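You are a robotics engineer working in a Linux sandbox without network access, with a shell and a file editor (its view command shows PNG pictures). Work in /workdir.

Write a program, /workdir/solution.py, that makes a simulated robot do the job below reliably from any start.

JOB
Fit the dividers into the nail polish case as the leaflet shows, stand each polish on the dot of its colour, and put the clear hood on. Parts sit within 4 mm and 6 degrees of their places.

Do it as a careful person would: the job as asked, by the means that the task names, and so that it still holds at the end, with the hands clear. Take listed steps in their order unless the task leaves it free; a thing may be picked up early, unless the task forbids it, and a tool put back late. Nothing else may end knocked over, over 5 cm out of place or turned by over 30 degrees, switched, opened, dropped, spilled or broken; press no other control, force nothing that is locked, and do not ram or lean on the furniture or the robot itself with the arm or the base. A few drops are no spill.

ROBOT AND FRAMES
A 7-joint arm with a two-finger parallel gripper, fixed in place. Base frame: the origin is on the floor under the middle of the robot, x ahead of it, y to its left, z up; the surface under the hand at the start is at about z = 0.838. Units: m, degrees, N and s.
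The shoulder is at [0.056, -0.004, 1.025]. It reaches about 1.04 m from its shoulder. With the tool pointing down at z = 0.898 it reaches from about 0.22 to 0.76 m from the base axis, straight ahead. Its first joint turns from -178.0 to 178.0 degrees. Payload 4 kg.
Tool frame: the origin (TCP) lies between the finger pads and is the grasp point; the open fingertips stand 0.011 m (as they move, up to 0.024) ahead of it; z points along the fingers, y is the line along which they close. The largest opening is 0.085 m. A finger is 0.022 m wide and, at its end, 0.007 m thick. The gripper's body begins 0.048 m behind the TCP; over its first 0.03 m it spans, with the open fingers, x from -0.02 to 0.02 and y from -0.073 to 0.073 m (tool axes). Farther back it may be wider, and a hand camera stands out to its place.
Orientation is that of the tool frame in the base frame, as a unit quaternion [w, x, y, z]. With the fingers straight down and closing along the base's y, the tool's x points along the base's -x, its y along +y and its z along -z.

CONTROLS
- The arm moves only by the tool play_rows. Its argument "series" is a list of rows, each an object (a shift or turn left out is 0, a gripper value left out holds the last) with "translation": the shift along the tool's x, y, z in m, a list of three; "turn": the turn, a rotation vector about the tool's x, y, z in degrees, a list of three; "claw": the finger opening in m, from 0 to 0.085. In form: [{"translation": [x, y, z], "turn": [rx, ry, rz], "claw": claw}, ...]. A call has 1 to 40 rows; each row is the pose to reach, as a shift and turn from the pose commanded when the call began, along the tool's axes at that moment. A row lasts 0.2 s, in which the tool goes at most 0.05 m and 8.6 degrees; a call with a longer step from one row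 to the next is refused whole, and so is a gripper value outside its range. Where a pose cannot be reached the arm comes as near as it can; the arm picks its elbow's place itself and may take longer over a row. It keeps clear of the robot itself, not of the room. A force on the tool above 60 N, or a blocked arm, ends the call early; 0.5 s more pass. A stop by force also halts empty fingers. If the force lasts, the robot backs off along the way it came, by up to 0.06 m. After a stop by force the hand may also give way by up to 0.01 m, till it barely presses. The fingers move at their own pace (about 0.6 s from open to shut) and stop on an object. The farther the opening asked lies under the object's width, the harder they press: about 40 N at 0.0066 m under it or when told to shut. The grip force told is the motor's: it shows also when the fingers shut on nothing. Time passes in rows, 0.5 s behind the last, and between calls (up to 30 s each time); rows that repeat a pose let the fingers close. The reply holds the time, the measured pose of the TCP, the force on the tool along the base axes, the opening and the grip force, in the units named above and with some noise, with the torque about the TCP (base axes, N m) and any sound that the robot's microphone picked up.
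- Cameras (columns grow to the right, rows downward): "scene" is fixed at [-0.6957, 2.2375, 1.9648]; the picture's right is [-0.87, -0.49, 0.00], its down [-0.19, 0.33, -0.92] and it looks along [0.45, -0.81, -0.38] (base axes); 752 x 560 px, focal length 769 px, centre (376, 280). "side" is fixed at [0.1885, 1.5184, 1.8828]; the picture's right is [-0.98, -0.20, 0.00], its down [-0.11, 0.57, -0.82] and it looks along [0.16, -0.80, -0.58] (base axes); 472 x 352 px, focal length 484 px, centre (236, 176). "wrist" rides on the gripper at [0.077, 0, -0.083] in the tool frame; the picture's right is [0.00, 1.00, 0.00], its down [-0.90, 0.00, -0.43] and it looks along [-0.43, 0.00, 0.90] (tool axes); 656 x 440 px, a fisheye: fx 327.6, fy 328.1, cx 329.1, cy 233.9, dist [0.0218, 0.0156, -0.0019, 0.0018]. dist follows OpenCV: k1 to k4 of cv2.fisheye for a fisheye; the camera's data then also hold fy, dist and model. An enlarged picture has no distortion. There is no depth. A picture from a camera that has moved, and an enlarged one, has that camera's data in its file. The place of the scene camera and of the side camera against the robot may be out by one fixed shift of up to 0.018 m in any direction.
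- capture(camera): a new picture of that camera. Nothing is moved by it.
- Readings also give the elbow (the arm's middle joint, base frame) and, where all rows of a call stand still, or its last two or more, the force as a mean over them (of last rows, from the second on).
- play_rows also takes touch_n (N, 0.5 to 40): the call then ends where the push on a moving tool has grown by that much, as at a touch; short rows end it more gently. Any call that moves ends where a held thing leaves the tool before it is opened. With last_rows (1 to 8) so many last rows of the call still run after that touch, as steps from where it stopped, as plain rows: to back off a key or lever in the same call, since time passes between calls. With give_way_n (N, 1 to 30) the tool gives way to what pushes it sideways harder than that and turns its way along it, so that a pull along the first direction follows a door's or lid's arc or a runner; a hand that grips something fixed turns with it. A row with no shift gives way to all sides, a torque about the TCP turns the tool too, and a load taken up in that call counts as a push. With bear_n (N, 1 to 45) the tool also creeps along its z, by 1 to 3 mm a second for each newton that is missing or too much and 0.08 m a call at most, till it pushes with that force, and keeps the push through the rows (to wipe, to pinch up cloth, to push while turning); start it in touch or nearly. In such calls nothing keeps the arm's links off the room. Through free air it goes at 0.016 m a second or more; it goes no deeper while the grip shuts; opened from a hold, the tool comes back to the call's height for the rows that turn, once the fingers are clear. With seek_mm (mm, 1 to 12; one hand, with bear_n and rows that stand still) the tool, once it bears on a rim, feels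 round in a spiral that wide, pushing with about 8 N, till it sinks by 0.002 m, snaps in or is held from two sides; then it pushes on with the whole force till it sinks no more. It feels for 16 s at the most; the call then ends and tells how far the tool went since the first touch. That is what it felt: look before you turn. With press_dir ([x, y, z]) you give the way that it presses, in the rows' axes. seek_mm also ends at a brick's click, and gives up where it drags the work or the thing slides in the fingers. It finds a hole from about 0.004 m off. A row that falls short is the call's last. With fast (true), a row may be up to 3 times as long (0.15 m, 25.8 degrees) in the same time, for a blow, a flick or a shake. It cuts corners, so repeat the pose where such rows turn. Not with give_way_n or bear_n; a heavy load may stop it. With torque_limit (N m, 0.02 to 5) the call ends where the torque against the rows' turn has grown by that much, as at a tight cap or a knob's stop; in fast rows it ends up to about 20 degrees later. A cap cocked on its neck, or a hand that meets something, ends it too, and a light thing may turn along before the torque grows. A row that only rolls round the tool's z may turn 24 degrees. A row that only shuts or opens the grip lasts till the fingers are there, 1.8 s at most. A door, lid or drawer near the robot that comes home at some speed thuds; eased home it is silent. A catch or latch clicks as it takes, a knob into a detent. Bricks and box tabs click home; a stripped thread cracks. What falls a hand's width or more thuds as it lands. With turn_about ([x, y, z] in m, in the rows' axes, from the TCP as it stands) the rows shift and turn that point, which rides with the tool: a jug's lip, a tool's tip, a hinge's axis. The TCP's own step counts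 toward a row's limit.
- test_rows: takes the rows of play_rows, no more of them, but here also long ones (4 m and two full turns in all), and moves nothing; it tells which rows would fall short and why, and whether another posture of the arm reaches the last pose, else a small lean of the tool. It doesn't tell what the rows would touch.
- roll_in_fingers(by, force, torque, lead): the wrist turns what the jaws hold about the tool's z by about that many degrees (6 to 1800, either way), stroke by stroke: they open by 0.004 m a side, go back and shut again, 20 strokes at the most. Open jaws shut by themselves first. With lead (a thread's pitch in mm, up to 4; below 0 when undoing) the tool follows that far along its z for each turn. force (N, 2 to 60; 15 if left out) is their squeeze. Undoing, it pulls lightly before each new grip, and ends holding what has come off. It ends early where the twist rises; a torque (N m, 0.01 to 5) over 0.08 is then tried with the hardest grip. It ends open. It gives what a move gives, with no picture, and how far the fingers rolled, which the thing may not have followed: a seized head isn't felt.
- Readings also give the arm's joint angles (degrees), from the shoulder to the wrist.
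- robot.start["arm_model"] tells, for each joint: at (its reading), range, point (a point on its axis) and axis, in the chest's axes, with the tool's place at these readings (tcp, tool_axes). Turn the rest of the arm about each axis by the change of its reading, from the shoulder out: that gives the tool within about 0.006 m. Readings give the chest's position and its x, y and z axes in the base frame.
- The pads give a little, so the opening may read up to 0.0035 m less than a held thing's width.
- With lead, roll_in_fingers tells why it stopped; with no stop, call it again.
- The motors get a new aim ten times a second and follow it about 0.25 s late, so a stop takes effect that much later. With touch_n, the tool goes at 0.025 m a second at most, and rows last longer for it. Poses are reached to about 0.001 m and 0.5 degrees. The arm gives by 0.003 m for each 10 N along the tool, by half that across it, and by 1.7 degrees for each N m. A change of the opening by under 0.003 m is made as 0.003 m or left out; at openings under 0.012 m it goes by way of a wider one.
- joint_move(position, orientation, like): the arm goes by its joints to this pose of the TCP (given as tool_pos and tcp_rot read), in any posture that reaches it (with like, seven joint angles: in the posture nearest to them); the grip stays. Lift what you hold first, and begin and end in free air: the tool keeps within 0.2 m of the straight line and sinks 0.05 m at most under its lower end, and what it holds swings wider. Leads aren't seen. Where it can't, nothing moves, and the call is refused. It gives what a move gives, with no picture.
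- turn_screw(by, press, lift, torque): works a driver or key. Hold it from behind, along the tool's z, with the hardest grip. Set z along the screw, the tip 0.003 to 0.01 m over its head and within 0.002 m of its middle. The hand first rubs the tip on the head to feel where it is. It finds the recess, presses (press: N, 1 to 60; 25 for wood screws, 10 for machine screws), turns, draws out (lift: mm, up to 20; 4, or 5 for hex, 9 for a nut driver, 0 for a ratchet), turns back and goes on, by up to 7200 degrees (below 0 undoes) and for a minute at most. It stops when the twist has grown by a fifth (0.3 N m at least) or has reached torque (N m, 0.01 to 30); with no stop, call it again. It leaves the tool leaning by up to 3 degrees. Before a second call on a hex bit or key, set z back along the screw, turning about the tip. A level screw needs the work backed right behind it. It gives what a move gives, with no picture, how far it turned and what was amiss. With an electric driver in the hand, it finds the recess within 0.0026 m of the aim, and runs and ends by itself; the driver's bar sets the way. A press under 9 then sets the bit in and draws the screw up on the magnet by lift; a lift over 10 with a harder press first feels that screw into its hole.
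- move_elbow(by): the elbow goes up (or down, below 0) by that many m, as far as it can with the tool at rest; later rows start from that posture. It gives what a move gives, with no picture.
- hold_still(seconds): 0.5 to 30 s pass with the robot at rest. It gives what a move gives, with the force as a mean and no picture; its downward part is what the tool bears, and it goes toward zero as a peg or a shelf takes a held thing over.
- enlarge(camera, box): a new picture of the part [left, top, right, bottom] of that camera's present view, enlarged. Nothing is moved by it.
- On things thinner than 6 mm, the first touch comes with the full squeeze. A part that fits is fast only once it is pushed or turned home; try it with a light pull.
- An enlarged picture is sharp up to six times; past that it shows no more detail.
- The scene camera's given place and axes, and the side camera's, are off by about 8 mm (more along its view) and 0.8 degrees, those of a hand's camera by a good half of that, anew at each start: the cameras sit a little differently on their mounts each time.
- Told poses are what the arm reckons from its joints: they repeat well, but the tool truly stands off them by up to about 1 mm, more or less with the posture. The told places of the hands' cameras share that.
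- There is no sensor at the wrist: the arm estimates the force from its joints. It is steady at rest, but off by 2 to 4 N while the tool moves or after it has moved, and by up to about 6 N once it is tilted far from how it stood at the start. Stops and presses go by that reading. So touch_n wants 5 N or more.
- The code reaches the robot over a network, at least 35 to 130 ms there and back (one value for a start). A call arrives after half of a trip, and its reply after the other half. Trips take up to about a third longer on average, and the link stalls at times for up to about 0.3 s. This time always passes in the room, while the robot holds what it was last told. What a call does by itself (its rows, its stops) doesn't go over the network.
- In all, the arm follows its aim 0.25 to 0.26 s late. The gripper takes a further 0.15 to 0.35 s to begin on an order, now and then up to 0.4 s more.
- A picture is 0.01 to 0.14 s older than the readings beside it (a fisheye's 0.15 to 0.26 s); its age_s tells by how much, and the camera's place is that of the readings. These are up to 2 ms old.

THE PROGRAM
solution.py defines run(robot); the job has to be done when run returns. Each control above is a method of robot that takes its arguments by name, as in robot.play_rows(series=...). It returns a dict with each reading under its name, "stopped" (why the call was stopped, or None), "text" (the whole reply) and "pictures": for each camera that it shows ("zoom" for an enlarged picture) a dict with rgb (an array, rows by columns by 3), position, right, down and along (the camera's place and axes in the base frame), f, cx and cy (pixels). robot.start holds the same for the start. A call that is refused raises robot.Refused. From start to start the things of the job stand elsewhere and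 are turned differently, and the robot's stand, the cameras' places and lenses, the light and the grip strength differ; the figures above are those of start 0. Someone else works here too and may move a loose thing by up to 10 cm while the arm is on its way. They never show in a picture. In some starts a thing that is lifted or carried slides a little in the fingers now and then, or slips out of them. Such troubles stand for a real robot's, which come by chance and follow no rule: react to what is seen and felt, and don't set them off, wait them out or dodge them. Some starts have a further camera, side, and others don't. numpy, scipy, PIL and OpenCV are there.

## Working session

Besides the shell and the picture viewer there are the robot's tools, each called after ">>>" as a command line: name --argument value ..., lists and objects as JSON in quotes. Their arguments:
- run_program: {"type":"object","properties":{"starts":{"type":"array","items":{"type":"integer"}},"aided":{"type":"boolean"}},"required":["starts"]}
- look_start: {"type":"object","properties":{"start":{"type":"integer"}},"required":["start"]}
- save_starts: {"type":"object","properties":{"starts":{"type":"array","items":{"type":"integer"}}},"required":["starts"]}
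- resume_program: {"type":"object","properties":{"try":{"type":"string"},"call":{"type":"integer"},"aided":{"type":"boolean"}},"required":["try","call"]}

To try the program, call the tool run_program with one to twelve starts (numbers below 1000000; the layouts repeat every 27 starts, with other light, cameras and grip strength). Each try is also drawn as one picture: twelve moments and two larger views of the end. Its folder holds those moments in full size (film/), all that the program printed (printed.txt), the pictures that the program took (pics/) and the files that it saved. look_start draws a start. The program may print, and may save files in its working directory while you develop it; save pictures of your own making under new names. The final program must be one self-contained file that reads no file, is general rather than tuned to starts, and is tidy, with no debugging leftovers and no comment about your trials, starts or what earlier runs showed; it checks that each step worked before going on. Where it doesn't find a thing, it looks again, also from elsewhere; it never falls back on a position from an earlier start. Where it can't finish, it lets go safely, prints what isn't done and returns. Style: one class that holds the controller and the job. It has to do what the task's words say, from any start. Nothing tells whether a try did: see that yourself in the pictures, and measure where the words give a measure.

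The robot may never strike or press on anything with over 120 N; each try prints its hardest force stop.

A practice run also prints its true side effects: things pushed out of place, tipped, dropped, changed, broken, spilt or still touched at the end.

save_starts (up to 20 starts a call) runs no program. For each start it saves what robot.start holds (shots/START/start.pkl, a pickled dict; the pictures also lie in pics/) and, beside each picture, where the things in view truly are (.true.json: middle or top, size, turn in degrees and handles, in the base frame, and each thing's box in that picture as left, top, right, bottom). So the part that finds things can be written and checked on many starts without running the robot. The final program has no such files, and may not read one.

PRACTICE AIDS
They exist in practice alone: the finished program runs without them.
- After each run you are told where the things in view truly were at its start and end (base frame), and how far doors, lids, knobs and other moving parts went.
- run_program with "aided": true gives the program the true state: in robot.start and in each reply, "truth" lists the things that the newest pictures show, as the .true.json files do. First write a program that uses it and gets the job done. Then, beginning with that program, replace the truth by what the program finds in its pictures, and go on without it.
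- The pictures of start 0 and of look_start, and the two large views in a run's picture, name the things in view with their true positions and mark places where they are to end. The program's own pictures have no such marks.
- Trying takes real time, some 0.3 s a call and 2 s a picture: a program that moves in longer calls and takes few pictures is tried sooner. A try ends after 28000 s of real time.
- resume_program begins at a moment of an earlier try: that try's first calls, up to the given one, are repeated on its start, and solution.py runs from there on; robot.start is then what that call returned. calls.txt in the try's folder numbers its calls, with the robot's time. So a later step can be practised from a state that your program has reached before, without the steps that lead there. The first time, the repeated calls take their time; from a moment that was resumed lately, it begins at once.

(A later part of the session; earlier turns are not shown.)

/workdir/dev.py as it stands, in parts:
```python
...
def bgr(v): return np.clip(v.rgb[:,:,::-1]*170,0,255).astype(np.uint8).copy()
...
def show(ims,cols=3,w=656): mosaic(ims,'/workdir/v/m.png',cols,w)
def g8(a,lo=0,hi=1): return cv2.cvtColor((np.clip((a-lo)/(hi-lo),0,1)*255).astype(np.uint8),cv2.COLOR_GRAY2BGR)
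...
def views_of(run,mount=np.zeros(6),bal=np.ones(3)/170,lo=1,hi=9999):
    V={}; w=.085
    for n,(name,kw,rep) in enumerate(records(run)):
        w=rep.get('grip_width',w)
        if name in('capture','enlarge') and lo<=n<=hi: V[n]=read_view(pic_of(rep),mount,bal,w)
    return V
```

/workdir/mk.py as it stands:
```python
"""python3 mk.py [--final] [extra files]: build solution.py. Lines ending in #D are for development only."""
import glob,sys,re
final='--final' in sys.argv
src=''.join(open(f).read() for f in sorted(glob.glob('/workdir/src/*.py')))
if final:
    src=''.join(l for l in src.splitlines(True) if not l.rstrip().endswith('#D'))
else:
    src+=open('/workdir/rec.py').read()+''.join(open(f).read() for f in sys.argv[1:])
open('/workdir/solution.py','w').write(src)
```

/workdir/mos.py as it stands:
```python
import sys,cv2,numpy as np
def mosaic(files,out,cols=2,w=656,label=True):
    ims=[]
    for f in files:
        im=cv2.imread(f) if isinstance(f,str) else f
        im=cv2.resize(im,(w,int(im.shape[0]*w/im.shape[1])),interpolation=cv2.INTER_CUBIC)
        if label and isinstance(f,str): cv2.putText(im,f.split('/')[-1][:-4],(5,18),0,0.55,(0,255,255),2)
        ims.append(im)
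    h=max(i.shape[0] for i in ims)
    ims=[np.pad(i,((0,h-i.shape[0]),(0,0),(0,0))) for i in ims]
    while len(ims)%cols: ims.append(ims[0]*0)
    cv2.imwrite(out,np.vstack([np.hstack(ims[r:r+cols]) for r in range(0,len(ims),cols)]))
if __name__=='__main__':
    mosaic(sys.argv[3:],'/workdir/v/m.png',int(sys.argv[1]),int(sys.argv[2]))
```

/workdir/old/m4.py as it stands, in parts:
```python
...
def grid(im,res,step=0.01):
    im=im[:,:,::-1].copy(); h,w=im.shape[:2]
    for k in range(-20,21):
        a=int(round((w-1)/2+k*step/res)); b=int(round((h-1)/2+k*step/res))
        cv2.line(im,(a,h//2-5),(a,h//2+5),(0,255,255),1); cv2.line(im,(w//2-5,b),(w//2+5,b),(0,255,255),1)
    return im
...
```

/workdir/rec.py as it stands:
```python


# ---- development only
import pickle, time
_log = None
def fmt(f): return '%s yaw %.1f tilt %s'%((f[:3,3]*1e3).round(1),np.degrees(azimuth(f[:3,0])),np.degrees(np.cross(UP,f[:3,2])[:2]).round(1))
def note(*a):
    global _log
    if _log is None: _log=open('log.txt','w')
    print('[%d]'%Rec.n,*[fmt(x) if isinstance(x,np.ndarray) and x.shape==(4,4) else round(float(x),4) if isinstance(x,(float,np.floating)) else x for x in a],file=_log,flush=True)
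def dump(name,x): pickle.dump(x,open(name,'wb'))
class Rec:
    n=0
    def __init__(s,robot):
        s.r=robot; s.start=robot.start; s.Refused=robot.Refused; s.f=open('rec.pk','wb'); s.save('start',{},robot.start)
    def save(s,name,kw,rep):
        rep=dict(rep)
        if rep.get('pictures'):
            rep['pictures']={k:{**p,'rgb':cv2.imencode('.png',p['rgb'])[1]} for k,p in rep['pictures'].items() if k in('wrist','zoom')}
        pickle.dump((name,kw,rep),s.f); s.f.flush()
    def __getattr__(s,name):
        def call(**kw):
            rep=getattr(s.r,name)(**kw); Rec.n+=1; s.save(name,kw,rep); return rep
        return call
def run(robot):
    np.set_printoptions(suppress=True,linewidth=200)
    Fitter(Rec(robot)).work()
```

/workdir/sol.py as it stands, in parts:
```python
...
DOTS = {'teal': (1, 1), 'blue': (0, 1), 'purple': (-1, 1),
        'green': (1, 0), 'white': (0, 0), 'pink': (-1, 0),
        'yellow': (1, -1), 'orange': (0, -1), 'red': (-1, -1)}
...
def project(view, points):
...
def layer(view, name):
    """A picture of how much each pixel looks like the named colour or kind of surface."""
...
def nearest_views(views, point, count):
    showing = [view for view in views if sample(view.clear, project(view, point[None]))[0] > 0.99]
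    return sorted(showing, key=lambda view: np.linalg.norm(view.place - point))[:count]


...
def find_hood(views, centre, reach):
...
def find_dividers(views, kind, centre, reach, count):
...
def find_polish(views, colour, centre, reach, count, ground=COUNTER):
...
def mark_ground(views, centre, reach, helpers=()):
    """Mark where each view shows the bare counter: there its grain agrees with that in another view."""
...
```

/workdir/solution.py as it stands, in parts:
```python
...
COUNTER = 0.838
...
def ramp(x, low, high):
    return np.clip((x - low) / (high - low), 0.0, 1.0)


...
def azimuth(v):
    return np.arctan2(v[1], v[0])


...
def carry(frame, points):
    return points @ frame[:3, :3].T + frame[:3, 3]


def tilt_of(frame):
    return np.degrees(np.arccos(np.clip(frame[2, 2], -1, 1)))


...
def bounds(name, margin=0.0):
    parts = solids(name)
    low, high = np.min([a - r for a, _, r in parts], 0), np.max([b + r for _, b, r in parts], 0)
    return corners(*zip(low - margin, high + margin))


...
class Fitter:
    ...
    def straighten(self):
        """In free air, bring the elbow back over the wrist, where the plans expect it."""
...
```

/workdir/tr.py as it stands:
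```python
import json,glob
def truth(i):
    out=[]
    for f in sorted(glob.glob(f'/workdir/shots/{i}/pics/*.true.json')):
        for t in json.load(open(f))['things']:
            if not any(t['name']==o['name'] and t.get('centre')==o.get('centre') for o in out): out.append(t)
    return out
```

>>> run_program --starts '[4,11,13,14,15,16,17,18,19,20,21,26]'

```text
start 4: the program ran to its end; ended at 59 s after 47 calls; force stops 0; side effects: none; picture: runs/012_start4/film.png
truly, at the start (base frame, m): nail polish case middle [0.453, 0.339, 0.861], turned -51.0 degrees; long grey divider middle [0.607, 0.291, 0.863], turned 46.0 degrees; short brown divider middle [0.662, 0.238, 0.863], turned 46.0 degrees; long grey divider middle [0.635, 0.265, 0.863], turned 46.0 degrees; short brown divider middle [0.689, 0.212, 0.863], turned 46.0 degrees; blue nail polish middle [0.215, 0.564, 0.882], turned -151.0 degrees; yellow nail polish middle [0.313, 0.602, 0.882], turned 39.0 degrees; pink nail polish middle [0.429, 0.542, 0.882], turned -154.0 degrees; teal nail polish middle [0.371, 0.58, 0.882], turned 106.0 degrees; red nail polish middle [0.303, 0.527, 0.882], turned 120.0 degrees; white nail polish middle [0.211, 0.7, 0.882], turned 66.0 degrees; purple nail polish middle [0.274, 0.479, 0.882], turned -94.0 degrees; orange nail polish middle [0.402, 0.491, 0.882], turned -11.0 degrees; green nail polish middle [0.324, 0.749, 0.852], turned 139.0 degrees; clear hood middle [0.761, 0.142, 0.898], turned -44.0 degrees; polish board middle [0.283, 0.573, 0.842], turned -45.0 degrees
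truly, at the end (base frame, m): nail polish case middle [0.453, 0.339, 0.861], turned -51.0 degrees; long grey divider middle [0.607, 0.291, 0.863], turned 46.0 degrees; short brown divider middle [0.662, 0.238, 0.863], turned 46.0 degrees; long grey divider middle [0.635, 0.265, 0.863], turned 46.0 degrees; short brown divider middle [0.689, 0.212, 0.863], turned 46.0 degrees; blue nail polish middle [0.215, 0.564, 0.882], turned -151.0 degrees; yellow nail polish middle [0.313, 0.602, 0.882], turned 39.0 degrees; pink nail polish middle [0.429, 0.542, 0.882], turned -154.0 degrees; teal nail polish middle [0.371, 0.58, 0.882], turned 106.0 degrees; red nail polish middle [0.303, 0.527, 0.882], turned 120.0 degrees; white nail polish middle [0.211, 0.7, 0.882], turned 66.0 degrees; purple nail polish middle [0.274, 0.479, 0.882], turned -94.0 degrees; orange nail polish middle [0.402, 0.491, 0.882], turned -11.0 degrees; green nail polish middle [0.324, 0.749, 0.852], turned 139.0 degrees; clear hood middle [0.761, 0.142, 0.898], turned -44.0 degrees; straightener jaw middle [0.651, 0.48, 0.886], turned to 8.0 degrees (shut 0.0, open 8.0)
truly, parts that move: wax warmer dial turns from 0 (shut) to 180 (open) degrees: 0 at the start, 0 to 0 on the way, 0 at the end; straightener jaw turns from 0 (shut) to 8 (open) degrees: 8 at the start, 8 to 8 on the way, 8 at the end; make-up mirror head turns from 0 (shut) to 25 (open) degrees: 0 at the start, 0 to 0 on the way, 0 at the end; steamer nozzle turns from 0 (shut) to 30 (open) degrees: -0 at the start, -0 to -0 on the way, -0 at the end

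start 11: the program ran to its end; ended at 61 s after 49 calls; force stops 0; side effects: none; picture: runs/012_start11/film.png
truly, at the start (base frame, m): nail polish case middle [0.389, 0.46, 0.861], turned -45.0 degrees; long grey divider middle [0.478, 0.329, 0.863], turned 51.0 degrees; short brown divider middle [0.537, 0.281, 0.863], turned 51.0 degrees; long grey divider middle [0.507, 0.305, 0.863], turned 51.0 degrees; short brown divider middle [0.566, 0.257, 0.863], turned 51.0 degrees; blue nail polish middle [0.003, 0.647, 0.852], turned 132.0 degrees; yellow nail polish middle [0.242, 0.525, 0.882], turned 40.0 degrees; pink nail polish middle [0.149, 0.596, 0.882], turned -141.0 degrees; teal nail polish middle [0.116, 0.652, 0.882], turned -57.0 degrees; red nail polish middle [0.255, 0.586, 0.882], turned -129.0 degrees; white nail polish middle [0.281, 0.641, 0.882], turned -115.0 degrees; purple nail polish middle [0.257, 0.696, 0.882], turned 131.0 degrees; orange nail polish middle [0.33, 0.576, 0.882], turned -135.0 degrees; green nail polish middle [0.151, 0.728, 0.882], turned 165.0 degrees; clear hood middle [0.643, 0.193, 0.898], turned -39.0 degrees; polish board middle [0.212, 0.643, 0.842], turned -45.0 degrees
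truly, at the end (base frame, m): nail polish case middle [0.389, 0.46, 0.861], turned -45.0 degrees; long grey divider middle [0.478, 0.329, 0.863], turned 51.0 degrees; short brown divider middle [0.537, 0.281, 0.863], turned 51.0 degrees; long grey divider middle [0.507, 0.305, 0.863], turned 51.0 degrees; short brown divider middle [0.566, 0.257, 0.863], turned 51.0 degrees; blue nail polish middle [0.003, 0.647, 0.852], turned 132.0 degrees; yellow nail polish middle [0.242, 0.525, 0.882], turned 40.0 degrees; pink nail polish middle [0.149, 0.596, 0.882], turned -141.0 degrees; teal nail polish middle [0.116, 0.652, 0.882], turned -57.0 degrees; red nail polish middle [0.255, 0.586, 0.882], turned -129.0 degrees; white nail polish middle [0.281, 0.641, 0.882], turned -115.0 degrees; purple nail polish middle [0.257, 0.696, 0.882], turned 131.0 degrees; orange nail polish middle [0.33, 0.576, 0.882], turned -135.0 degrees; green nail polish middle [0.151, 0.728, 0.882], turned 165.0 degrees; clear hood middle [0.643, 0.193, 0.898], turned -39.0 degrees; polish board middle [0.212, 0.643, 0.842], turned -45.0 degrees
truly, parts that move: wax warmer dial turns from 0 (shut) to 180 (open) degrees: 0 at the start, 0 to 0 on the way, 0 at the end; straightener jaw turns from 0 (shut) to 8 (open) degrees: 8 at the start, 8 to 8 on the way, 8 at the end; steamer nozzle turns from 0 (shut) to 30 (open) degrees: -0 at the start, -0 to -0 on the way, -0 at the end

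start 13: the program ran to its end; ended at 60 s after 49 calls; force stops 0; side effects: none; picture: runs/012_start13/film.png
truly, at the start (base frame, m): nail polish case middle [0.492, -0.012, 0.861], turned 6.0 degrees; long grey divider middle [0.549, -0.139, 0.863], turned -5.0 degrees; short brown divider middle [0.542, -0.214, 0.863], turned -5.0 degrees; long grey divider middle [0.545, -0.177, 0.863], turned -5.0 degrees; short brown divider middle [0.539, -0.252, 0.863], turned -5.0 degrees; blue nail polish middle [0.542, 0.208, 0.882], turned 45.0 degrees; yellow nail polish middle [0.486, 0.362, 0.882], turned -21.0 degrees; pink nail polish middle [0.536, 0.116, 0.882], turned 80.0 degrees; teal nail polish middle [0.464, 0.146, 0.882], turned -36.0 degrees; red nail polish middle [0.602, 0.239, 0.882], turned 29.0 degrees; white nail polish middle [0.575, 0.38, 0.882], turned -27.0 degrees; purple nail polish middle [0.54, 0.296, 0.882], turned -86.0 degrees; orange nail polish middle [0.612, 0.17, 0.882], turned -128.0 degrees; green nail polish middle [0.593, 0.33, 0.882], turned -86.0 degrees; clear hood middle [0.53, -0.352, 0.898], turned -95.0 degrees; divider board middle [0.537, -0.274, 0.848], turned -95.0 degrees
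truly, at the end (base frame, m): nail polish case middle [0.492, -0.012, 0.861], turned 6.0 degrees; long grey divider middle [0.549, -0.139, 0.863], turned -5.0 degrees; short brown divider middle [0.542, -0.214, 0.863], turned -5.0 degrees; long grey divider middle [0.545, -0.177, 0.863], turned -5.0 degrees; short brown divider middle [0.539, -0.252, 0.863], turned -5.0 degrees; blue nail polish middle [0.542, 0.208, 0.882], turned 45.0 degrees; yellow nail polish middle [0.486, 0.362, 0.882], turned -21.0 degrees; pink nail polish middle [0.536, 0.116, 0.882], turned 80.0 degrees; teal nail polish middle [0.464, 0.146, 0.882], turned -36.0 degrees; red nail polish middle [0.602, 0.239, 0.882], turned 29.0 degrees; white nail polish middle [0.575, 0.38, 0.882], turned -27.0 degrees; purple nail polish middle [0.54, 0.296, 0.882], turned -86.0 degrees; orange nail polish middle [0.612, 0.17, 0.882], turned -128.0 degrees; green nail polish middle [0.593, 0.33, 0.882], turned -86.0 degrees; clear hood middle [0.53, -0.352, 0.898], turned -95.0 degrees; polish board middle [0.54, 0.236, 0.842], turned -86.0 degrees
truly, parts that move: wax warmer dial turns from 0 (shut) to 180 (open) degrees: 0 at the start, 0 to 0 on the way, 0 at the end; straightener jaw turns from 0 (shut) to 8 (open) degrees: 8 at the start, 8 to 8 on the way, 8 at the end; steamer nozzle turns from 0 (shut) to 30 (open) degrees: -0 at the start, -0 to -0 on the way, -0 at the end

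start 14: the program ran to its end; ended at 68 s after 49 calls; force stops 0; side effects: none; picture: runs/012_start14/film.png
truly, at the start (base frame, m): nail polish case middle [0.46, 0.341, 0.861], turned -41.0 degrees; long grey divider middle [0.553, 0.263, 0.863], turned 44.0 degrees; short brown divider middle [0.606, 0.208, 0.863], turned 44.0 degrees; long grey divider middle [0.579, 0.236, 0.863], turned 44.0 degrees; short brown divider middle [0.632, 0.181, 0.863], turned 44.0 degrees; blue nail polish middle [0.157, 0.634, 0.882], turned -50.0 degrees; yellow nail polish middle [0.196, 0.588, 0.882], turned -50.0 degrees; pink nail polish middle [0.232, 0.529, 0.882], turned -16.0 degrees; teal nail polish middle [0.306, 0.456, 0.882], turned -74.0 degrees; red nail polish middle [0.319, 0.646, 0.882], turned 177.0 degrees; white nail polish middle [0.294, 0.565, 0.882], turned -23.0 degrees; purple nail polish middle [0.243, 0.616, 0.882], turned 171.0 degrees; orange nail polish middle [0.375, 0.567, 0.882], turned 85.0 degrees; green nail polish middle [0.24, 0.704, 0.882], turned 148.0 degrees; clear hood middle [0.702, 0.109, 0.898], turned -46.0 degrees; divider board middle [0.647, 0.165, 0.848], turned -46.0 degrees
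truly, at the end (base frame, m): nail polish case middle [0.46, 0.341, 0.861], turned -41.0 degrees; long grey divider middle [0.553, 0.263, 0.863], turned 44.0 degrees; short brown divider middle [0.606, 0.208, 0.863], turned 44.0 degrees; long grey divider middle [0.579, 0.236, 0.863], turned 44.0 degrees; short brown divider middle [0.632, 0.181, 0.863], turned 44.0 degrees; blue nail polish middle [0.157, 0.634, 0.882], turned -50.0 degrees; yellow nail polish middle [0.196, 0.588, 0.882], turned -50.0 degrees; pink nail polish middle [0.232, 0.529, 0.882], turned -16.0 degrees; teal nail polish middle [0.306, 0.456, 0.882], turned -74.0 degrees; red nail polish middle [0.319, 0.646, 0.882], turned 177.0 degrees; white nail polish middle [0.294, 0.565, 0.882], turned -23.0 degrees; purple nail polish middle [0.243, 0.616, 0.882], turned 171.0 degrees; orange nail polish middle [0.375, 0.567, 0.882], turned 85.0 degrees; green nail polish middle [0.24, 0.704, 0.882], turned 148.0 degrees; clear hood middle [0.702, 0.109, 0.898], turned -46.0 degrees; divider board middle [0.647, 0.165, 0.848], turned -46.0 degrees
truly, parts that move: wax warmer dial turns from 0 (shut) to 180 (open) degrees: 0 at the start, 0 to 0 on the way, 0 at the end; straightener jaw turns from 0 (shut) to 8 (open) degrees: 8 at the start, 8 to 8 on the way, 8 at the end; make-up mirror head turns from 0 (shut) to 25 (open) degrees: 0 at the start, 0 to 0 on the way, 0 at the end; steamer nozzle turns from 0 (shut) to 30 (open) degrees: -0 at the start, -0 to -0 on the way, -0 at the end

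start 15: the program ran to its end; ended at 58 s after 48 calls; force stops 0; side effects: none; picture: runs/012_start15/film.png
truly, at the start (base frame, m): nail polish case middle [0.55, 0.0, 0.861], turned -90.0 degrees; long grey divider middle [0.532, -0.15, 0.863], turned 1.0 degrees; short brown divider middle [0.533, -0.226, 0.863], turned 1.0 degrees; long grey divider middle [0.533, -0.188, 0.863], turned 1.0 degrees; short brown divider middle [0.534, -0.264, 0.863], turned 1.0 degrees; blue nail polish middle [0.404, 0.303, 0.852], turned -91.0 degrees; yellow nail polish middle [0.402, 0.153, 0.852], turned 90.0 degrees; pink nail polish middle [0.566, 0.128, 0.882], turned -110.0 degrees; teal nail polish middle [0.632, 0.138, 0.882], turned 51.0 degrees; red nail polish middle [0.568, 0.193, 0.882], turned -154.0 degrees; white nail polish middle [0.546, 0.272, 0.882], turned 72.0 degrees; purple nail polish middle [0.614, 0.378, 0.882], turned -167.0 degrees; orange nail polish middle [0.54, 0.368, 0.882], turned -92.0 degrees; green nail polish middle [0.626, 0.298, 0.882], turned 173.0 degrees; clear hood middle [0.536, -0.364, 0.898], turned -89.0 degrees
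truly, at the end (base frame, m): nail polish case middle [0.55, 0.0, 0.861], turned -90.0 degrees; long grey divider middle [0.532, -0.15, 0.863], turned 1.0 degrees; short brown divider middle [0.533, -0.226, 0.863], turned 1.0 degrees; long grey divider middle [0.533, -0.188, 0.863], turned 1.0 degrees; short brown divider middle [0.534, -0.264, 0.863], turned 1.0 degrees; blue nail polish middle [0.404, 0.303, 0.852], turned -91.0 degrees; yellow nail polish middle [0.402, 0.153, 0.852], turned 90.0 degrees; pink nail polish middle [0.566, 0.128, 0.882], turned -110.0 degrees; teal nail polish middle [0.632, 0.138, 0.882], turned 51.0 degrees; red nail polish middle [0.568, 0.193, 0.882], turned -154.0 degrees; white nail polish middle [0.546, 0.272, 0.882], turned 72.0 degrees; purple nail polish middle [0.614, 0.378, 0.882], turned -167.0 degrees; orange nail polish middle [0.54, 0.368, 0.882], turned -92.0 degrees; green nail polish middle [0.626, 0.298, 0.882], turned 173.0 degrees; clear hood middle [0.536, -0.364, 0.898], turned -89.0 degrees; straightener jaw middle [0.75, -0.071, 0.886], turned to 8.0 degrees (shut 0.0, open 8.0)
truly, parts that move: wax warmer dial turns from 0 (shut) to 180 (open) degrees: 0 at the start, 0 to 0 on the way, 0 at the end; straightener jaw turns from 0 (shut) to 8 (open) degrees: 8 at the start, 8 to 8 on the way, 8 at the end; steamer nozzle turns from 0 (shut) to 30 (open) degrees: -0 at the start, -0 to -0 on the way, -0 at the end; make-up mirror head turns from 0 (shut) to 25 (open) degrees: 0 at the start, 0 to 0 on the way, 0 at the end

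start 16: the program ran to its end; ended at 61 s after 49 calls; force stops 0; side effects: none; picture: runs/012_start16/film.png
truly, at the start (base frame, m): nail polish case middle [0.389, 0.46, 0.861], turned -45.0 degrees; long grey divider middle [0.549, 0.368, 0.863], turned 42.0 degrees; short brown divider middle [0.6, 0.312, 0.863], turned 42.0 degrees; long grey divider middle [0.575, 0.34, 0.863], turned 42.0 degrees; short brown divider middle [0.626, 0.284, 0.863], turned 42.0 degrees; blue nail polish middle [0.074, 0.693, 0.882], turned 122.0 degrees; yellow nail polish middle [0.111, 0.656, 0.882], turned 163.0 degrees; pink nail polish middle [0.219, 0.613, 0.882], turned 140.0 degrees; teal nail polish middle [0.329, 0.602, 0.882], turned -170.0 degrees; red nail polish middle [0.26, 0.585, 0.882], turned 130.0 degrees; white nail polish middle [0.171, 0.636, 0.882], turned 53.0 degrees; purple nail polish middle [0.161, 0.486, 0.852], turned -46.0 degrees; orange nail polish middle [0.254, 0.681, 0.882], turned -140.0 degrees; clear hood middle [0.693, 0.21, 0.898], turned -48.0 degrees; divider board middle [0.641, 0.267, 0.848], turned -48.0 degrees; make-up sponge middle [0.68, 0.061, 0.857]
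truly, at the end (base frame, m): nail polish case middle [0.389, 0.46, 0.861], turned -45.0 degrees; long grey divider middle [0.549, 0.368, 0.863], turned 42.0 degrees; short brown divider middle [0.6, 0.312, 0.863], turned 42.0 degrees; long grey divider middle [0.575, 0.34, 0.863], turned 42.0 degrees; short brown divider middle [0.626, 0.284, 0.863], turned 42.0 degrees; blue nail polish middle [0.074, 0.693, 0.882], turned 122.0 degrees; yellow nail polish middle [0.111, 0.656, 0.882], turned 163.0 degrees; pink nail polish middle [0.219, 0.613, 0.882], turned 140.0 degrees; teal nail polish middle [0.329, 0.602, 0.882], turned -170.0 degrees; red nail polish middle [0.26, 0.585, 0.882], turned 130.0 degrees; white nail polish middle [0.171, 0.636, 0.882], turned 53.0 degrees; purple nail polish middle [0.161, 0.486, 0.852], turned -46.0 degrees; orange nail polish middle [0.254, 0.681, 0.882], turned -140.0 degrees; green nail polish middle [0.16, 0.791, 0.882], turned 146.0 degrees; clear hood middle [0.693, 0.21, 0.898], turned -48.0 degrees; straightener jaw middle [0.581, 0.551, 0.886], turned to 8.0 degrees (shut 0.0, open 8.0)
truly, parts that move: straightener jaw turns from 0 (shut) to 8 (open) degrees: 8 at the start, 8 to 8 on the way, 8 at the end; wax warmer dial turns from 0 (shut) to 180 (open) degrees: 0 at the start, 0 to 0 on the way, 0 at the end; make-up mirror head turns from 0 (shut) to 25 (open) degrees: 0 at the start, 0 to 0 on the way, 0 at the end; steamer nozzle turns from 0 (shut) to 30 (open) degrees: -0 at the start, -0 to -0 on the way, -0 at the end

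start 17: the program ran to its end; ended at 60 s after 49 calls; force stops 0; side effects: none; picture: runs/012_start17/film.png
truly, at the start (base frame, m): nail polish case middle [0.441, 0.36, 0.861], turned -51.0 degrees; long grey divider middle [0.537, 0.275, 0.863], turned 48.0 degrees; short brown divider middle [0.593, 0.224, 0.863], turned 48.0 degrees; long grey divider middle [0.565, 0.25, 0.863], turned 48.0 degrees; short brown divider middle [0.621, 0.199, 0.863], turned 48.0 degrees; blue nail polish middle [0.163, 0.594, 0.882], turned -167.0 degrees; yellow nail polish middle [0.297, 0.588, 0.882], turned -88.0 degrees; pink nail polish middle [0.236, 0.533, 0.882], turned 164.0 degrees; teal nail polish middle [0.33, 0.431, 0.882], turned 58.0 degrees; red nail polish middle [0.339, 0.536, 0.882], turned -18.0 degrees; white nail polish middle [0.217, 0.691, 0.882], turned 151.0 degrees; purple nail polish middle [0.256, 0.486, 0.882], turned 30.0 degrees; orange nail polish middle [0.377, 0.494, 0.882], turned 80.0 degrees; green nail polish middle [0.331, 0.694, 0.852], turned 129.0 degrees; clear hood middle [0.695, 0.132, 0.898], turned -42.0 degrees; polish board middle [0.262, 0.551, 0.842], turned -53.0 degrees
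truly, at the end (base frame, m): nail polish case middle [0.441, 0.36, 0.861], turned -51.0 degrees; long grey divider middle [0.537, 0.275, 0.863], turned 48.0 degrees; short brown divider middle [0.593, 0.224, 0.863], turned 48.0 degrees; long grey divider middle [0.565, 0.25, 0.863], turned 48.0 degrees; short brown divider middle [0.621, 0.199, 0.863], turned 48.0 degrees; blue nail polish middle [0.163, 0.594, 0.882], turned -167.0 degrees; yellow nail polish middle [0.297, 0.588, 0.882], turned -88.0 degrees; pink nail polish middle [0.236, 0.533, 0.882], turned 164.0 degrees; teal nail polish middle [0.33, 0.431, 0.882], turned 58.0 degrees; red nail polish middle [0.339, 0.536, 0.882], turned -18.0 degrees; white nail polish middle [0.217, 0.691, 0.882], turned 151.0 degrees; purple nail polish middle [0.256, 0.486, 0.882], turned 30.0 degrees; orange nail polish middle [0.377, 0.494, 0.882], turned 80.0 degrees; green nail polish middle [0.331, 0.694, 0.852], turned 129.0 degrees; clear hood middle [0.695, 0.132, 0.898], turned -42.0 degrees; divider board middle [0.637, 0.184, 0.848], turned -42.0 degrees
truly, parts that move: wax warmer dial turns from 0 (shut) to 180 (open) degrees: 0 at the start, 0 to 0 on the way, 0 at the end; straightener jaw turns from 0 (shut) to 8 (open) degrees: 8 at the start, 8 to 8 on the way, 8 at the end; steamer nozzle turns from 0 (shut) to 30 (open) degrees: -0 at the start, -0 to -0 on the way, -0 at the end

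start 18: the program ran to its end; ended at 63 s after 48 calls; force stops 0; side effects: none; picture: runs/012_start18/film.png
truly, at the start (base frame, m): nail polish case middle [0.542, -0.185, 0.861], turned -98.0 degrees; long grey divider middle [0.651, -0.337, 0.863], turned -2.0 degrees; short brown divider middle [0.648, -0.413, 0.863], turned -2.0 degrees; long grey divider middle [0.649, -0.375, 0.863], turned -2.0 degrees; short brown divider middle [0.646, -0.451, 0.863], turned -2.0 degrees; blue nail polish middle [0.466, 0.215, 0.852], turned -86.0 degrees; yellow nail polish middle [0.559, 0.042, 0.882], turned -86.0 degrees; pink nail polish middle [0.675, -0.025, 0.882], turned -131.0 degrees; teal nail polish middle [0.454, 0.096, 0.852], turned 91.0 degrees; red nail polish middle [0.682, 0.06, 0.882], turned 175.0 degrees; white nail polish middle [0.618, 0.062, 0.882], turned -106.0 degrees; purple nail polish middle [0.584, 0.119, 0.882], turned 172.0 degrees; orange nail polish middle [0.682, 0.11, 0.882], turned -2.0 degrees; green nail polish middle [0.645, 0.214, 0.882], turned 136.0 degrees; clear hood middle [0.643, -0.551, 0.898], turned -92.0 degrees; polish board middle [0.605, 0.105, 0.842], turned -90.0 degrees
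truly, at the end (base frame, m): nail polish case middle [0.542, -0.185, 0.861], turned -98.0 degrees; long grey divider middle [0.651, -0.337, 0.863], turned -2.0 degrees; short brown divider middle [0.648, -0.413, 0.863], turned -2.0 degrees; long grey divider middle [0.649, -0.375, 0.863], turned -2.0 degrees; short brown divider middle [0.646, -0.451, 0.863], turned -2.0 degrees; blue nail polish middle [0.466, 0.215, 0.852], turned -86.0 degrees; yellow nail polish middle [0.559, 0.042, 0.882], turned -86.0 degrees; pink nail polish middle [0.675, -0.025, 0.882], turned -131.0 degrees; teal nail polish middle [0.454, 0.096, 0.852], turned 91.0 degrees; red nail polish middle [0.682, 0.06, 0.882], turned 175.0 degrees; white nail polish middle [0.618, 0.062, 0.882], turned -106.0 degrees; purple nail polish middle [0.584, 0.119, 0.882], turned 172.0 degrees; orange nail polish middle [0.682, 0.11, 0.882], turned -2.0 degrees; green nail polish middle [0.645, 0.214, 0.882], turned 136.0 degrees; clear hood middle [0.643, -0.551, 0.898], turned -92.0 degrees; straightener jaw middle [0.8, -0.221, 0.886], turned to 8.0 degrees (shut 0.0, open 8.0)
truly, parts that move: straightener jaw turns from 0 (shut) to 8 (open) degrees: 8 at the start, 8 to 8 on the way, 8 at the end; make-up mirror head turns from 0 (shut) to 25 (open) degrees: 0 at the start, 0 to 0 on the way, 0 at the end; steamer nozzle turns from 0 (shut) to 30 (open) degrees: -0 at the start, -0 to -0 on the way, -0 at the end

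start 19: the program ran to its end; ended at 62 s after 49 calls; force stops 0; side effects: none; picture: runs/012_start19/film.png
truly, at the start (base frame, m): nail polish case middle [0.442, 0.384, 0.861], turned -49.0 degrees; long grey divider middle [0.547, 0.292, 0.863], turned 43.0 degrees; short brown divider middle [0.599, 0.237, 0.863], turned 43.0 degrees; long grey divider middle [0.573, 0.264, 0.863], turned 43.0 degrees; short brown divider middle [0.625, 0.209, 0.863], turned 43.0 degrees; blue nail polish middle [0.306, 0.646, 0.882], turned 108.0 degrees; yellow nail polish middle [0.423, 0.542, 0.882], turned -16.0 degrees; pink nail polish middle [0.279, 0.579, 0.882], turned -133.0 degrees; teal nail polish middle [0.136, 0.609, 0.882], turned 140.0 degrees; red nail polish middle [0.197, 0.645, 0.882], turned -115.0 degrees; white nail polish middle [0.153, 0.492, 0.852], turned 138.0 degrees; purple nail polish middle [0.346, 0.534, 0.882], turned -143.0 degrees; orange nail polish middle [0.271, 0.378, 0.852], turned -49.0 degrees; green nail polish middle [0.276, 0.496, 0.882], turned 26.0 degrees; clear hood middle [0.694, 0.136, 0.898], turned -47.0 degrees; polish board middle [0.28, 0.571, 0.842], turned -44.0 degrees
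truly, at the end (base frame, m): nail polish case middle [0.442, 0.384, 0.861], turned -49.0 degrees; long grey divider middle [0.547, 0.292, 0.863], turned 43.0 degrees; short brown divider middle [0.599, 0.237, 0.863], turned 43.0 degrees; long grey divider middle [0.573, 0.264, 0.863], turned 43.0 degrees; short brown divider middle [0.625, 0.209, 0.863], turned 43.0 degrees; blue nail polish middle [0.306, 0.646, 0.882], turned 108.0 degrees; yellow nail polish middle [0.423, 0.542, 0.882], turned -16.0 degrees; pink nail polish middle [0.279, 0.579, 0.882], turned -133.0 degrees; teal nail polish middle [0.136, 0.609, 0.882], turned 140.0 degrees; red nail polish middle [0.197, 0.645, 0.882], turned -115.0 degrees; white nail polish middle [0.153, 0.492, 0.852], turned 138.0 degrees; purple nail polish middle [0.346, 0.534, 0.882], turned -143.0 degrees; orange nail polish middle [0.271, 0.378, 0.852], turned -49.0 degrees; green nail polish middle [0.276, 0.496, 0.882], turned 26.0 degrees; clear hood middle [0.694, 0.136, 0.898], turned -47.0 degrees; polish board middle [0.28, 0.571, 0.842], turned -44.0 degrees
truly, parts that move: wax warmer dial turns from 0 (shut) to 180 (open) degrees: 0 at the start, 0 to 0 on the way, 0 at the end; straightener jaw turns from 0 (shut) to 8 (open) degrees: 8 at the start, 8 to 8 on the way, 8 at the end; steamer nozzle turns from 0 (shut) to 30 (open) degrees: -0 at the start, -0 to -0 on the way, -0 at the end

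start 20: the program ran to its end; ended at 60 s after 49 calls; force stops 0; side effects: none; picture: runs/012_start20/film.png
truly, at the start (base frame, m): nail polish case middle [0.443, 0.382, 0.861], turned -41.0 degrees; long grey divider middle [0.556, 0.269, 0.863], turned 49.0 degrees; short brown divider middle [0.614, 0.219, 0.863], turned 49.0 degrees; long grey divider middle [0.585, 0.244, 0.863], turned 49.0 degrees; short brown divider middle [0.643, 0.194, 0.863], turned 49.0 degrees; blue nail polish middle [0.14, 0.611, 0.882], turned -43.0 degrees; yellow nail polish middle [0.25, 0.59, 0.882], turned 81.0 degrees; pink nail polish middle [0.408, 0.544, 0.882], turned 143.0 degrees; teal nail polish middle [0.272, 0.489, 0.882], turned -43.0 degrees; red nail polish middle [0.323, 0.632, 0.882], turned 99.0 degrees; white nail polish middle [0.175, 0.575, 0.882], turned 120.0 degrees; purple nail polish middle [0.347, 0.574, 0.882], turned 125.0 degrees; orange nail polish middle [0.321, 0.44, 0.882], turned 108.0 degrees; green nail polish middle [0.315, 0.528, 0.882], turned 121.0 degrees; clear hood middle [0.718, 0.129, 0.898], turned -41.0 degrees; polish board middle [0.268, 0.572, 0.842], turned -43.0 degrees
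truly, at the end (base frame, m): nail polish case middle [0.443, 0.382, 0.861], turned -41.0 degrees; long grey divider middle [0.556, 0.269, 0.863], turned 49.0 degrees; short brown divider middle [0.614, 0.219, 0.863], turned 49.0 degrees; long grey divider middle [0.585, 0.244, 0.863], turned 49.0 degrees; short brown divider middle [0.643, 0.194, 0.863], turned 49.0 degrees; blue nail polish middle [0.14, 0.611, 0.882], turned -43.0 degrees; yellow nail polish middle [0.25, 0.59, 0.882], turned 81.0 degrees; pink nail polish middle [0.408, 0.544, 0.882], turned 143.0 degrees; teal nail polish middle [0.272, 0.489, 0.882], turned -43.0 degrees; red nail polish middle [0.323, 0.632, 0.882], turned 99.0 degrees; white nail polish middle [0.175, 0.575, 0.882], turned 120.0 degrees; purple nail polish middle [0.347, 0.574, 0.882], turned 125.0 degrees; orange nail polish middle [0.321, 0.44, 0.882], turned 108.0 degrees; green nail polish middle [0.315, 0.528, 0.882], turned 121.0 degrees; clear hood middle [0.718, 0.129, 0.898], turned -41.0 degrees; polish board middle [0.268, 0.572, 0.842], turned -43.0 degrees
truly, parts that move: wax warmer dial turns from 0 (shut) to 180 (open) degrees: 0 at the start, 0 to 0 on the way, 0 at the end; straightener jaw turns from 0 (shut) to 8 (open) degrees: 8 at the start, 8 to 8 on the way, 8 at the end; steamer nozzle turns from 0 (shut) to 30 (open) degrees: -0 at the start, -0 to -0 on the way, -0 at the end

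start 21: the program ran to its end; ended at 63 s after 49 calls; force stops 0; side effects: none; picture: runs/012_start21/film.png
truly, at the start (base frame, m): nail polish case middle [0.401, 0.385, 0.861], turned -36.0 degrees; long grey divider middle [0.518, 0.299, 0.863], turned 48.0 degrees; short brown divider middle [0.575, 0.248, 0.863], turned 48.0 degrees; long grey divider middle [0.547, 0.274, 0.863], turned 48.0 degrees; short brown divider middle [0.603, 0.223, 0.863], turned 48.0 degrees; blue nail polish middle [0.121, 0.652, 0.882], turned -45.0 degrees; yellow nail polish middle [0.367, 0.605, 0.882], turned -33.0 degrees; pink nail polish middle [0.23, 0.552, 0.882], turned 56.0 degrees; teal nail polish middle [0.248, 0.411, 0.852], turned 130.0 degrees; red nail polish middle [0.228, 0.667, 0.882], turned 114.0 degrees; white nail polish middle [0.255, 0.606, 0.882], turned 1.0 degrees; purple nail polish middle [0.333, 0.555, 0.882], turned -113.0 degrees; orange nail polish middle [0.295, 0.645, 0.882], turned 60.0 degrees; green nail polish middle [0.195, 0.618, 0.882], turned -130.0 degrees; clear hood middle [0.677, 0.156, 0.898], turned -42.0 degrees
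truly, at the end (base frame, m): nail polish case middle [0.401, 0.385, 0.861], turned -36.0 degrees; long grey divider middle [0.518, 0.299, 0.863], turned 48.0 degrees; short brown divider middle [0.575, 0.248, 0.863], turned 48.0 degrees; long grey divider middle [0.547, 0.274, 0.863], turned 48.0 degrees; short brown divider middle [0.603, 0.223, 0.863], turned 48.0 degrees; blue nail polish middle [0.121, 0.652, 0.882], turned -45.0 degrees; yellow nail polish middle [0.367, 0.605, 0.882], turned -33.0 degrees; pink nail polish middle [0.23, 0.552, 0.882], turned 56.0 degrees; teal nail polish middle [0.248, 0.411, 0.852], turned 130.0 degrees; red nail polish middle [0.228, 0.667, 0.882], turned 114.0 degrees; white nail polish middle [0.255, 0.606, 0.882], turned 1.0 degrees; purple nail polish middle [0.333, 0.555, 0.882], turned -113.0 degrees; orange nail polish middle [0.295, 0.645, 0.882], turned 60.0 degrees; green nail polish middle [0.195, 0.618, 0.882], turned -130.0 degrees; clear hood middle [0.677, 0.156, 0.898], turned -42.0 degrees; polish board middle [0.247, 0.608, 0.842], turned -45.0 degrees
truly, parts that move: wax warmer dial turns from 0 (shut) to 180 (open) degrees: 0 at the start, 0 to 0 on the way, 0 at the end; straightener jaw turns from 0 (shut) to 8 (open) degrees: 8 at the start, 8 to 8 on the way, 8 at the end; steamer nozzle turns from 0 (shut) to 30 (open) degrees: -0 at the start, -0 to -0 on the way, -0 at the end

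start 26: the program ran to its end; ended at 70 s after 51 calls; force stops 0; side effects: none; picture: runs/012_start26/film.png
truly, at the start (base frame, m): nail polish case middle [0.6, -0.15, 0.861], turned -90.0 degrees; long grey divider middle [0.589, -0.286, 0.863], turned -5.0 degrees; short brown divider middle [0.583, -0.361, 0.863], turned -5.0 degrees; long grey divider middle [0.586, -0.323, 0.863], turned -5.0 degrees; short brown divider middle [0.58, -0.399, 0.863], turned -5.0 degrees; blue nail polish middle [0.683, 0.188, 0.882], turned 150.0 degrees; yellow nail polish middle [0.663, 0.238, 0.882], turned 97.0 degrees; pink nail polish middle [0.532, 0.1, 0.882], turned -56.0 degrees; teal nail polish middle [0.662, 0.037, 0.882], turned 160.0 degrees; red nail polish middle [0.522, 0.038, 0.882], turned -152.0 degrees; white nail polish middle [0.615, 0.098, 0.882], turned 47.0 degrees; purple nail polish middle [0.683, 0.091, 0.882], turned 39.0 degrees; orange nail polish middle [0.586, 0.166, 0.882], turned 30.0 degrees; green nail polish middle [0.686, -0.026, 0.882], turned 87.0 degrees; clear hood middle [0.572, -0.499, 0.898], turned -95.0 degrees; polish board middle [0.605, 0.105, 0.842], turned -90.0 degrees
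truly, at the end (base frame, m): nail polish case middle [0.6, -0.15, 0.861], turned -90.0 degrees; long grey divider middle [0.589, -0.286, 0.863], turned -5.0 degrees; short brown divider middle [0.583, -0.361, 0.863], turned -5.0 degrees; long grey divider middle [0.586, -0.323, 0.863], turned -5.0 degrees; short brown divider middle [0.58, -0.399, 0.863], turned -5.0 degrees; blue nail polish middle [0.683, 0.188, 0.882], turned 150.0 degrees; yellow nail polish middle [0.663, 0.238, 0.882], turned 97.0 degrees; pink nail polish middle [0.532, 0.1, 0.882], turned -56.0 degrees; teal nail polish middle [0.662, 0.037, 0.882], turned 160.0 degrees; red nail polish middle [0.522, 0.038, 0.882], turned -152.0 degrees; white nail polish middle [0.615, 0.098, 0.882], turned 47.0 degrees; purple nail polish middle [0.683, 0.091, 0.882], turned 39.0 degrees; orange nail polish middle [0.586, 0.166, 0.882], turned 30.0 degrees; green nail polish middle [0.686, -0.026, 0.882], turned 87.0 degrees; clear hood middle [0.572, -0.499, 0.898], turned -95.0 degrees; polish board middle [0.605, 0.105, 0.842], turned -90.0 degrees
truly, parts that move: wax warmer dial turns from 0 (shut) to 180 (open) degrees: 0 at the start, 0 to 0 on the way, 0 at the end; straightener jaw turns from 0 (shut) to 8 (open) degrees: 8 at the start, 8 to 8 on the way, 8 at the end; steamer nozzle turns from 0 (shut) to 30 (open) degrees: -0 at the start, -0 to -0 on the way, -0 at the end
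```

```bash
cd /workdir
cat >> dev.py <<'E'
from tr import truth
LAY=[i for i in range(27) if i not in(22,23,25)]
def data(i):
    run=[r for r in ('012','011','010') if os.path.exists(f'/workdir/runs/{r}_start{i}/cal.pk')][0]+f'_start{i}'
    m,bal,case,row,n=pickle.load(open(f'/workdir/runs/{run}/cal.pk','rb'))
    V=list(views_of(run,m,bal,lo=n).values())
    T={}
    for t in truth(i): T.setdefault(t['name'],[]).append(t)
    return Record(case=case,row=row,S=[v for v in V if v.dist is not None],Z=[v for v in V if v.dist is None],T=T,run=run,m=m,bal=bal)
def axis_err(f,t):
    c=f[:3,3]+.036*f[:3,2]; return '%s tilt %.0f/%d'%(((c-t['centre'])*1e3).round(1),tilt_of(f),t['tilt'])
def roomim(room,things,k=3):
    solid=room.gaps<0; h=np.where(solid.any(0),room.heights[len(room.heights)-1-np.argmax(solid[::-1],0)],COUNTER)
    im=cv2.applyColorMap((ramp(h,COUNTER,1.16)*255).astype(np.uint8),cv2.COLORMAP_TURBO)
    im[room.board&~solid.any(0)]=(80,140,180); im[room.counter&~room.board&~solid.any(0)]=(90,90,90)
    im=cv2.resize(im,None,fx=k,fy=k,interpolation=cv2.INTER_NEAREST)
    for n,f in things.items():
        p=(carry(f,bounds(n))[:,:2]-room.grid[0,0,:2])/room.step*k+k/2
        cv2.polylines(im,[cv2.convexHull(p.astype(np.int32))],True,(255,255,255),1)
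    return im[::-1]
np.set_printoptions(suppress=True,linewidth=200)
E
python3 - <<'E'
from dev import *
for i in LAY:
    run=[r for r in ('012','011','010') if os.path.exists(f'/workdir/runs/{r}_start{i}/cal.pk')][0]+f'_start{i}'
    m,bal,case,row,n=pickle.load(open(f'/workdir/runs/{run}/cal.pk','rb'))
    T={t['name']:t for t in truth(i)}
    inv=np.linalg.inv(row)
    print(i,'case err',((case[:2,3]-T['nail polish case']['centre'][:2])*1e3).round(1),'row yaw %.0f'%np.degrees(azimuth(row[:3,0])),'hood',carry(inv,np.array(T['clear hood']['centre']))[:2].round(2),'mount',(m[:3]*1e3).round(0))
E
grep -h -c "straighten" runs/012*/log.txt | tr '\n' ' '; grep -h "refused" runs/012*/log.txt
```

```text
0 case err [0.3 0.2] row yaw -96 hood [ 0.35 -0.  ] mount [-2.  2.  2.]
1 case err [ 0.7 -1. ] row yaw -48 hood [0.35 0.  ] mount [-1. -3. -0.]
2 case err [0.4 0.3] row yaw -45 hood [ 0.36 -0.02] mount [11. -2. -0.]
3 case err [ 0.1 -0.1] row yaw 123 hood [-0.35 -0.04] mount [3. 0. 2.]
4 case err [0.1 0.1] row yaw -42 hood [ 0.36 -0.  ] mount [ 2. -2. -3.]
5 case err [0.9 0.3] row yaw -90 hood [ 0.36 -0.01] mount [ 3.  1. -0.]
6 case err [-0.2  0.6] row yaw 129 hood [-0.36 -0.01] mount [5. 7. 1.]
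7 case err [ 0.3 -0.1] row yaw -84 hood [ 0.4  -0.01] mount [-1.  1.  4.]
8 case err [ 0.5 -0.4] row yaw -96 hood [ 0.35 -0.  ] mount [ 4.  4. -1.]
9 case err [0.5 0. ] row yaw -96 hood [ 0.35 -0.02] mount [ 2. -3. -0.]
10 case err [-0.1  0.3] row yaw 132 hood [-0.37  0.03] mount [-1. -3.  8.]
11 case err [-0.  -0.2] row yaw -45 hood [ 0.37 -0.01] mount [3. 0. 5.]
12 case err [0.5 0.4] row yaw -84 hood [ 0.39 -0.  ] mount [ 1. -1. -0.]
13 case err [0.1 0.2] row yaw -90 hood [ 0.34 -0.01] mount [ 7. -1. -4.]
14 case err [-0.3  0.4] row yaw -48 hood [0.33 0.  ] mount [-1. -2. 14.]
15 case err [0.  0.4] row yaw 87 hood [-0.36 -0.01] mount [-3. -1. -5.]
16 case err [ 0.7 -0.9] row yaw -39 hood [ 0.39 -0.03] mount [ 4.  2. -3.]
17 case err [ 0.7 -0.4] row yaw -42 hood [ 0.34 -0.01] mount [0. 0. 6.]
18 case err [-0.3 -0.2] row yaw -84 hood [ 0.37 -0.03] mount [-1. -1. -2.]
19 case err [ 0.3 -0.4] row yaw -45 hood [ 0.35 -0.01] mount [-6.  0.  5.]
20 case err [-1.2 -1.1] row yaw -45 hood [0.37 0.01] mount [ 1. -3.  3.]
21 case err [-0.1  0.6] row yaw -48 hood [0.36 0.02] mount [ 4. -3.  6.]
24 case err [-0.5 -0.1] row yaw -48 hood [ 0.36 -0.  ] mount [2. 1. 3.]
26 case err [-0.1 -0.5] row yaw -93 hood [ 0.35 -0.01] mount [8. 5. 6.]
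0 1 2 1 0 0 1 0 0 0 3 0 [4]    refused
```

```bash
cd /workdir && cat > t9.py <<'E'
from dev import *
def one(i):
    d=data(i); S=d.S; out=[]
    c=d.case[:3,3]
    mark_ground(S,c,.65)
    t0=time.time()
    r=find_hood(S,c,.5); hood=r[0][1]; t=d.T['clear hood'][0]
    s='%2d hood %.2f/%.2f e%.1f'%(i,r[0][0],max([x for x,f in r if np.linalg.norm(f[:3,3]-hood[:3,3])>.03]+[0]),np.linalg.norm(hood[:2,3]-t['centre'][:2])*1e3)
    for k,n in (('grey','long grey divider'),('brown','short brown divider')):
        r=find_dividers(S,k,(hood[:3,3]+c)/2,.15,5)
        s+=' '+k+' '+' '.join('%.2f%s'%(x,'*' if min(np.linalg.norm(f[:2,3]-t['centre'][:2]) for t in d.T[n])<.003 else '') for x,f in r[:3])
    for col in DOTS:
        r=find_polish(S,col,c,.6,5); t=d.T.get(col+' nail polish')
        if not t: continue
        t=t[0]
        ok=[np.linalg.norm(f[:3,3]+.036*f[:3,2]-t['centre'])<.005 and abs(tilt_of(f)-t['tilt'])<10 for x,f in r]
        bad=max([x for (x,f),o in zip(r,ok) if not o]+[0]); good=max([x for (x,f),o in zip(r,ok) if o]+[0])
        if good<.25 or bad>.6*good: s+='\n      %s good %.2f bad %.2f tilt %d: %s'%(col,good,bad,t['tilt'],axis_err(r[0][1],t) if r else '')
    return s+'  t%.0f'%(time.time()-t0)
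if __name__=='__main__':
    from multiprocessing import Pool
    cv2.setNumThreads(1)
    for s in Pool(2).imap(one,[i for i in LAY if i not in(3,6,10,15)]): print(s,flush=True)
E
OMP_NUM_THREADS=1 OPENBLAS_NUM_THREADS=1 python3 t9.py
```

```text
 0 hood 0.78/0.11 e0.6 grey 0.84* 0.68* 0.12 brown 0.68* 0.50* 0.20  t11
 1 hood 0.69/0.10 e1.4 grey 0.74* 0.62* 0.14 brown 0.55* 0.47* 0.14
      white good 0.00 bad 0.14 tilt 0: [-213.7 -414.5  -29.1] tilt 90/0  t13
 2 hood 0.79/0.08 e0.9 grey 0.83* 0.75* 0.16 brown 0.61* 0.61* 0.09  t12
 4 hood 0.77/0.07 e1.0 grey 0.80* 0.74* 0.43 brown 0.62* 0.61* 0.06
      green good 0.00 bad 0.28 tilt 91: [-15.9 -11.4  27.1] tilt 3/91
      white good 0.00 bad 0.16 tilt 0: [ 296.1 -323.   -34.1] tilt 97/0  t11
 5 hood 0.63/0.04 e3.1 grey 0.87* 0.65* 0.50 brown 0.52* 0.49* 0.11
      blue good 0.23 bad 0.22 tilt 91: [ 0.3 -3.6  2.1] tilt 86/91
      white good 0.00 bad 0.11 tilt 0: [-282.  -374.2   -2.7] tilt 8/0
      yellow good 0.00 bad 0.69 tilt 91: [-1.1  2.7 -4.9] tilt 96/91  t11
 7 hood 0.72/0.09 e1.1 grey 0.80* 0.63* 0.19 brown 0.46* 0.41* 0.05  t11
 8 hood 0.78/0.09 e1.3 grey 0.90* 0.79* 0.06 brown 0.58* 0.56* 0.08  t12
 9 hood 0.76/0.07 e0.5 grey 0.77* 0.76* 0.15 brown 0.65* 0.59* 0.17
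      white good 0.00 bad 0.17 tilt 0: [-410.5 -342.2  -29.7] tilt 91/0  t13
11 hood 0.83/0.11 e1.1 grey 0.82* 0.79* 0.56 brown 0.77* 0.65* 0.13  t13
12 hood 0.77/0.07 e1.7 grey 0.86* 0.76* 0.46 brown 0.80* 0.64* 0.12
      orange good 0.00 bad 0.14 tilt 91: [17.3  1.7 27.9] tilt 6/91  t11
13 hood 0.68/0.07 e0.5 grey 0.74* 0.65* 0.06 brown 0.62* 0.56* 0.13
      white good 0.00 bad 0.08 tilt 0: [-351.5 -370.6  -31.9] tilt 94/0  t9
14 hood 0.73/0.08 e0.1 grey 0.71* 0.69* 0.13 brown 0.60* 0.53* 0.18  t10
16 hood 0.78/0.12 e1.9 grey 0.96* 0.89* 0.52 brown 0.79* 0.63* 0.25  t11
17 hood 0.65/0.07 e0.4 grey 0.75* 0.72* 0.11 brown 0.51* 0.48* 0.08
      white good 0.00 bad 0.12 tilt 0: [ 786.  -369.2   -1. ] tilt 2/0  t10
18 hood 0.71/0.06 e0.6 grey 0.82* 0.70* 0.40 brown 0.57* 0.36* 0.09  t10
19 hood 0.81/0.07 e0.9 grey 0.78* 0.76* 0.00 brown 0.77* 0.71* 0.12
      white good 0.00 bad 0.14 tilt 91: [-4.2 -3.  -0.2] tilt 89/91  t10
20 hood 0.77/0.10 e2.2 grey 0.80* 0.77* 0.08 brown 0.58 0.58* 0.08  t10
21 hood 0.77/0.10 e0.9 grey 0.86* 0.78* 0.16 brown 0.65* 0.53* 0.13  t10
24 hood 0.71/0.06 e0.7 grey 0.73* 0.68* 0.52 brown 0.59* 0.57* 0.13
      blue good 0.00 bad 0.28 tilt 91: [ 13.9 -12.3  26.6] tilt 6/91
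      yellow good 0.00 bad 0.27 tilt 91: [-8.5 -6.9 -2.7] tilt 92/91  t10
26 hood 0.73/0.10 e1.0 grey 0.72* 0.71* 0.06 brown 0.63* 0.58* 0.15  t9
```

```bash
cd /workdir && cat > t10.py <<'E'
from dev import *
ims=[]
for i in (4,19,5,13):
    d=data(i); S=d.S; c=d.case[:3,3]; mark_ground(S,c,.65)
    w=np.array(d.T['white nail polish'][0]['centre'])
    for v in nearest_views(S,w,3):
        p=project(v,w[None])[0].astype(int); x0,y0=np.clip(p-55,0,[656-110,440-110])
        cr=lambda a:cv2.resize(a[y0:y0+110,x0:x0+110],(300,300),interpolation=cv2.INTER_CUBIC)
        ims+= [cr(bgr(v)),cr(g8(layer(v,'white')))]
show(ims,6,300)
E
python3 t10.py
```

```text
(no output)
```

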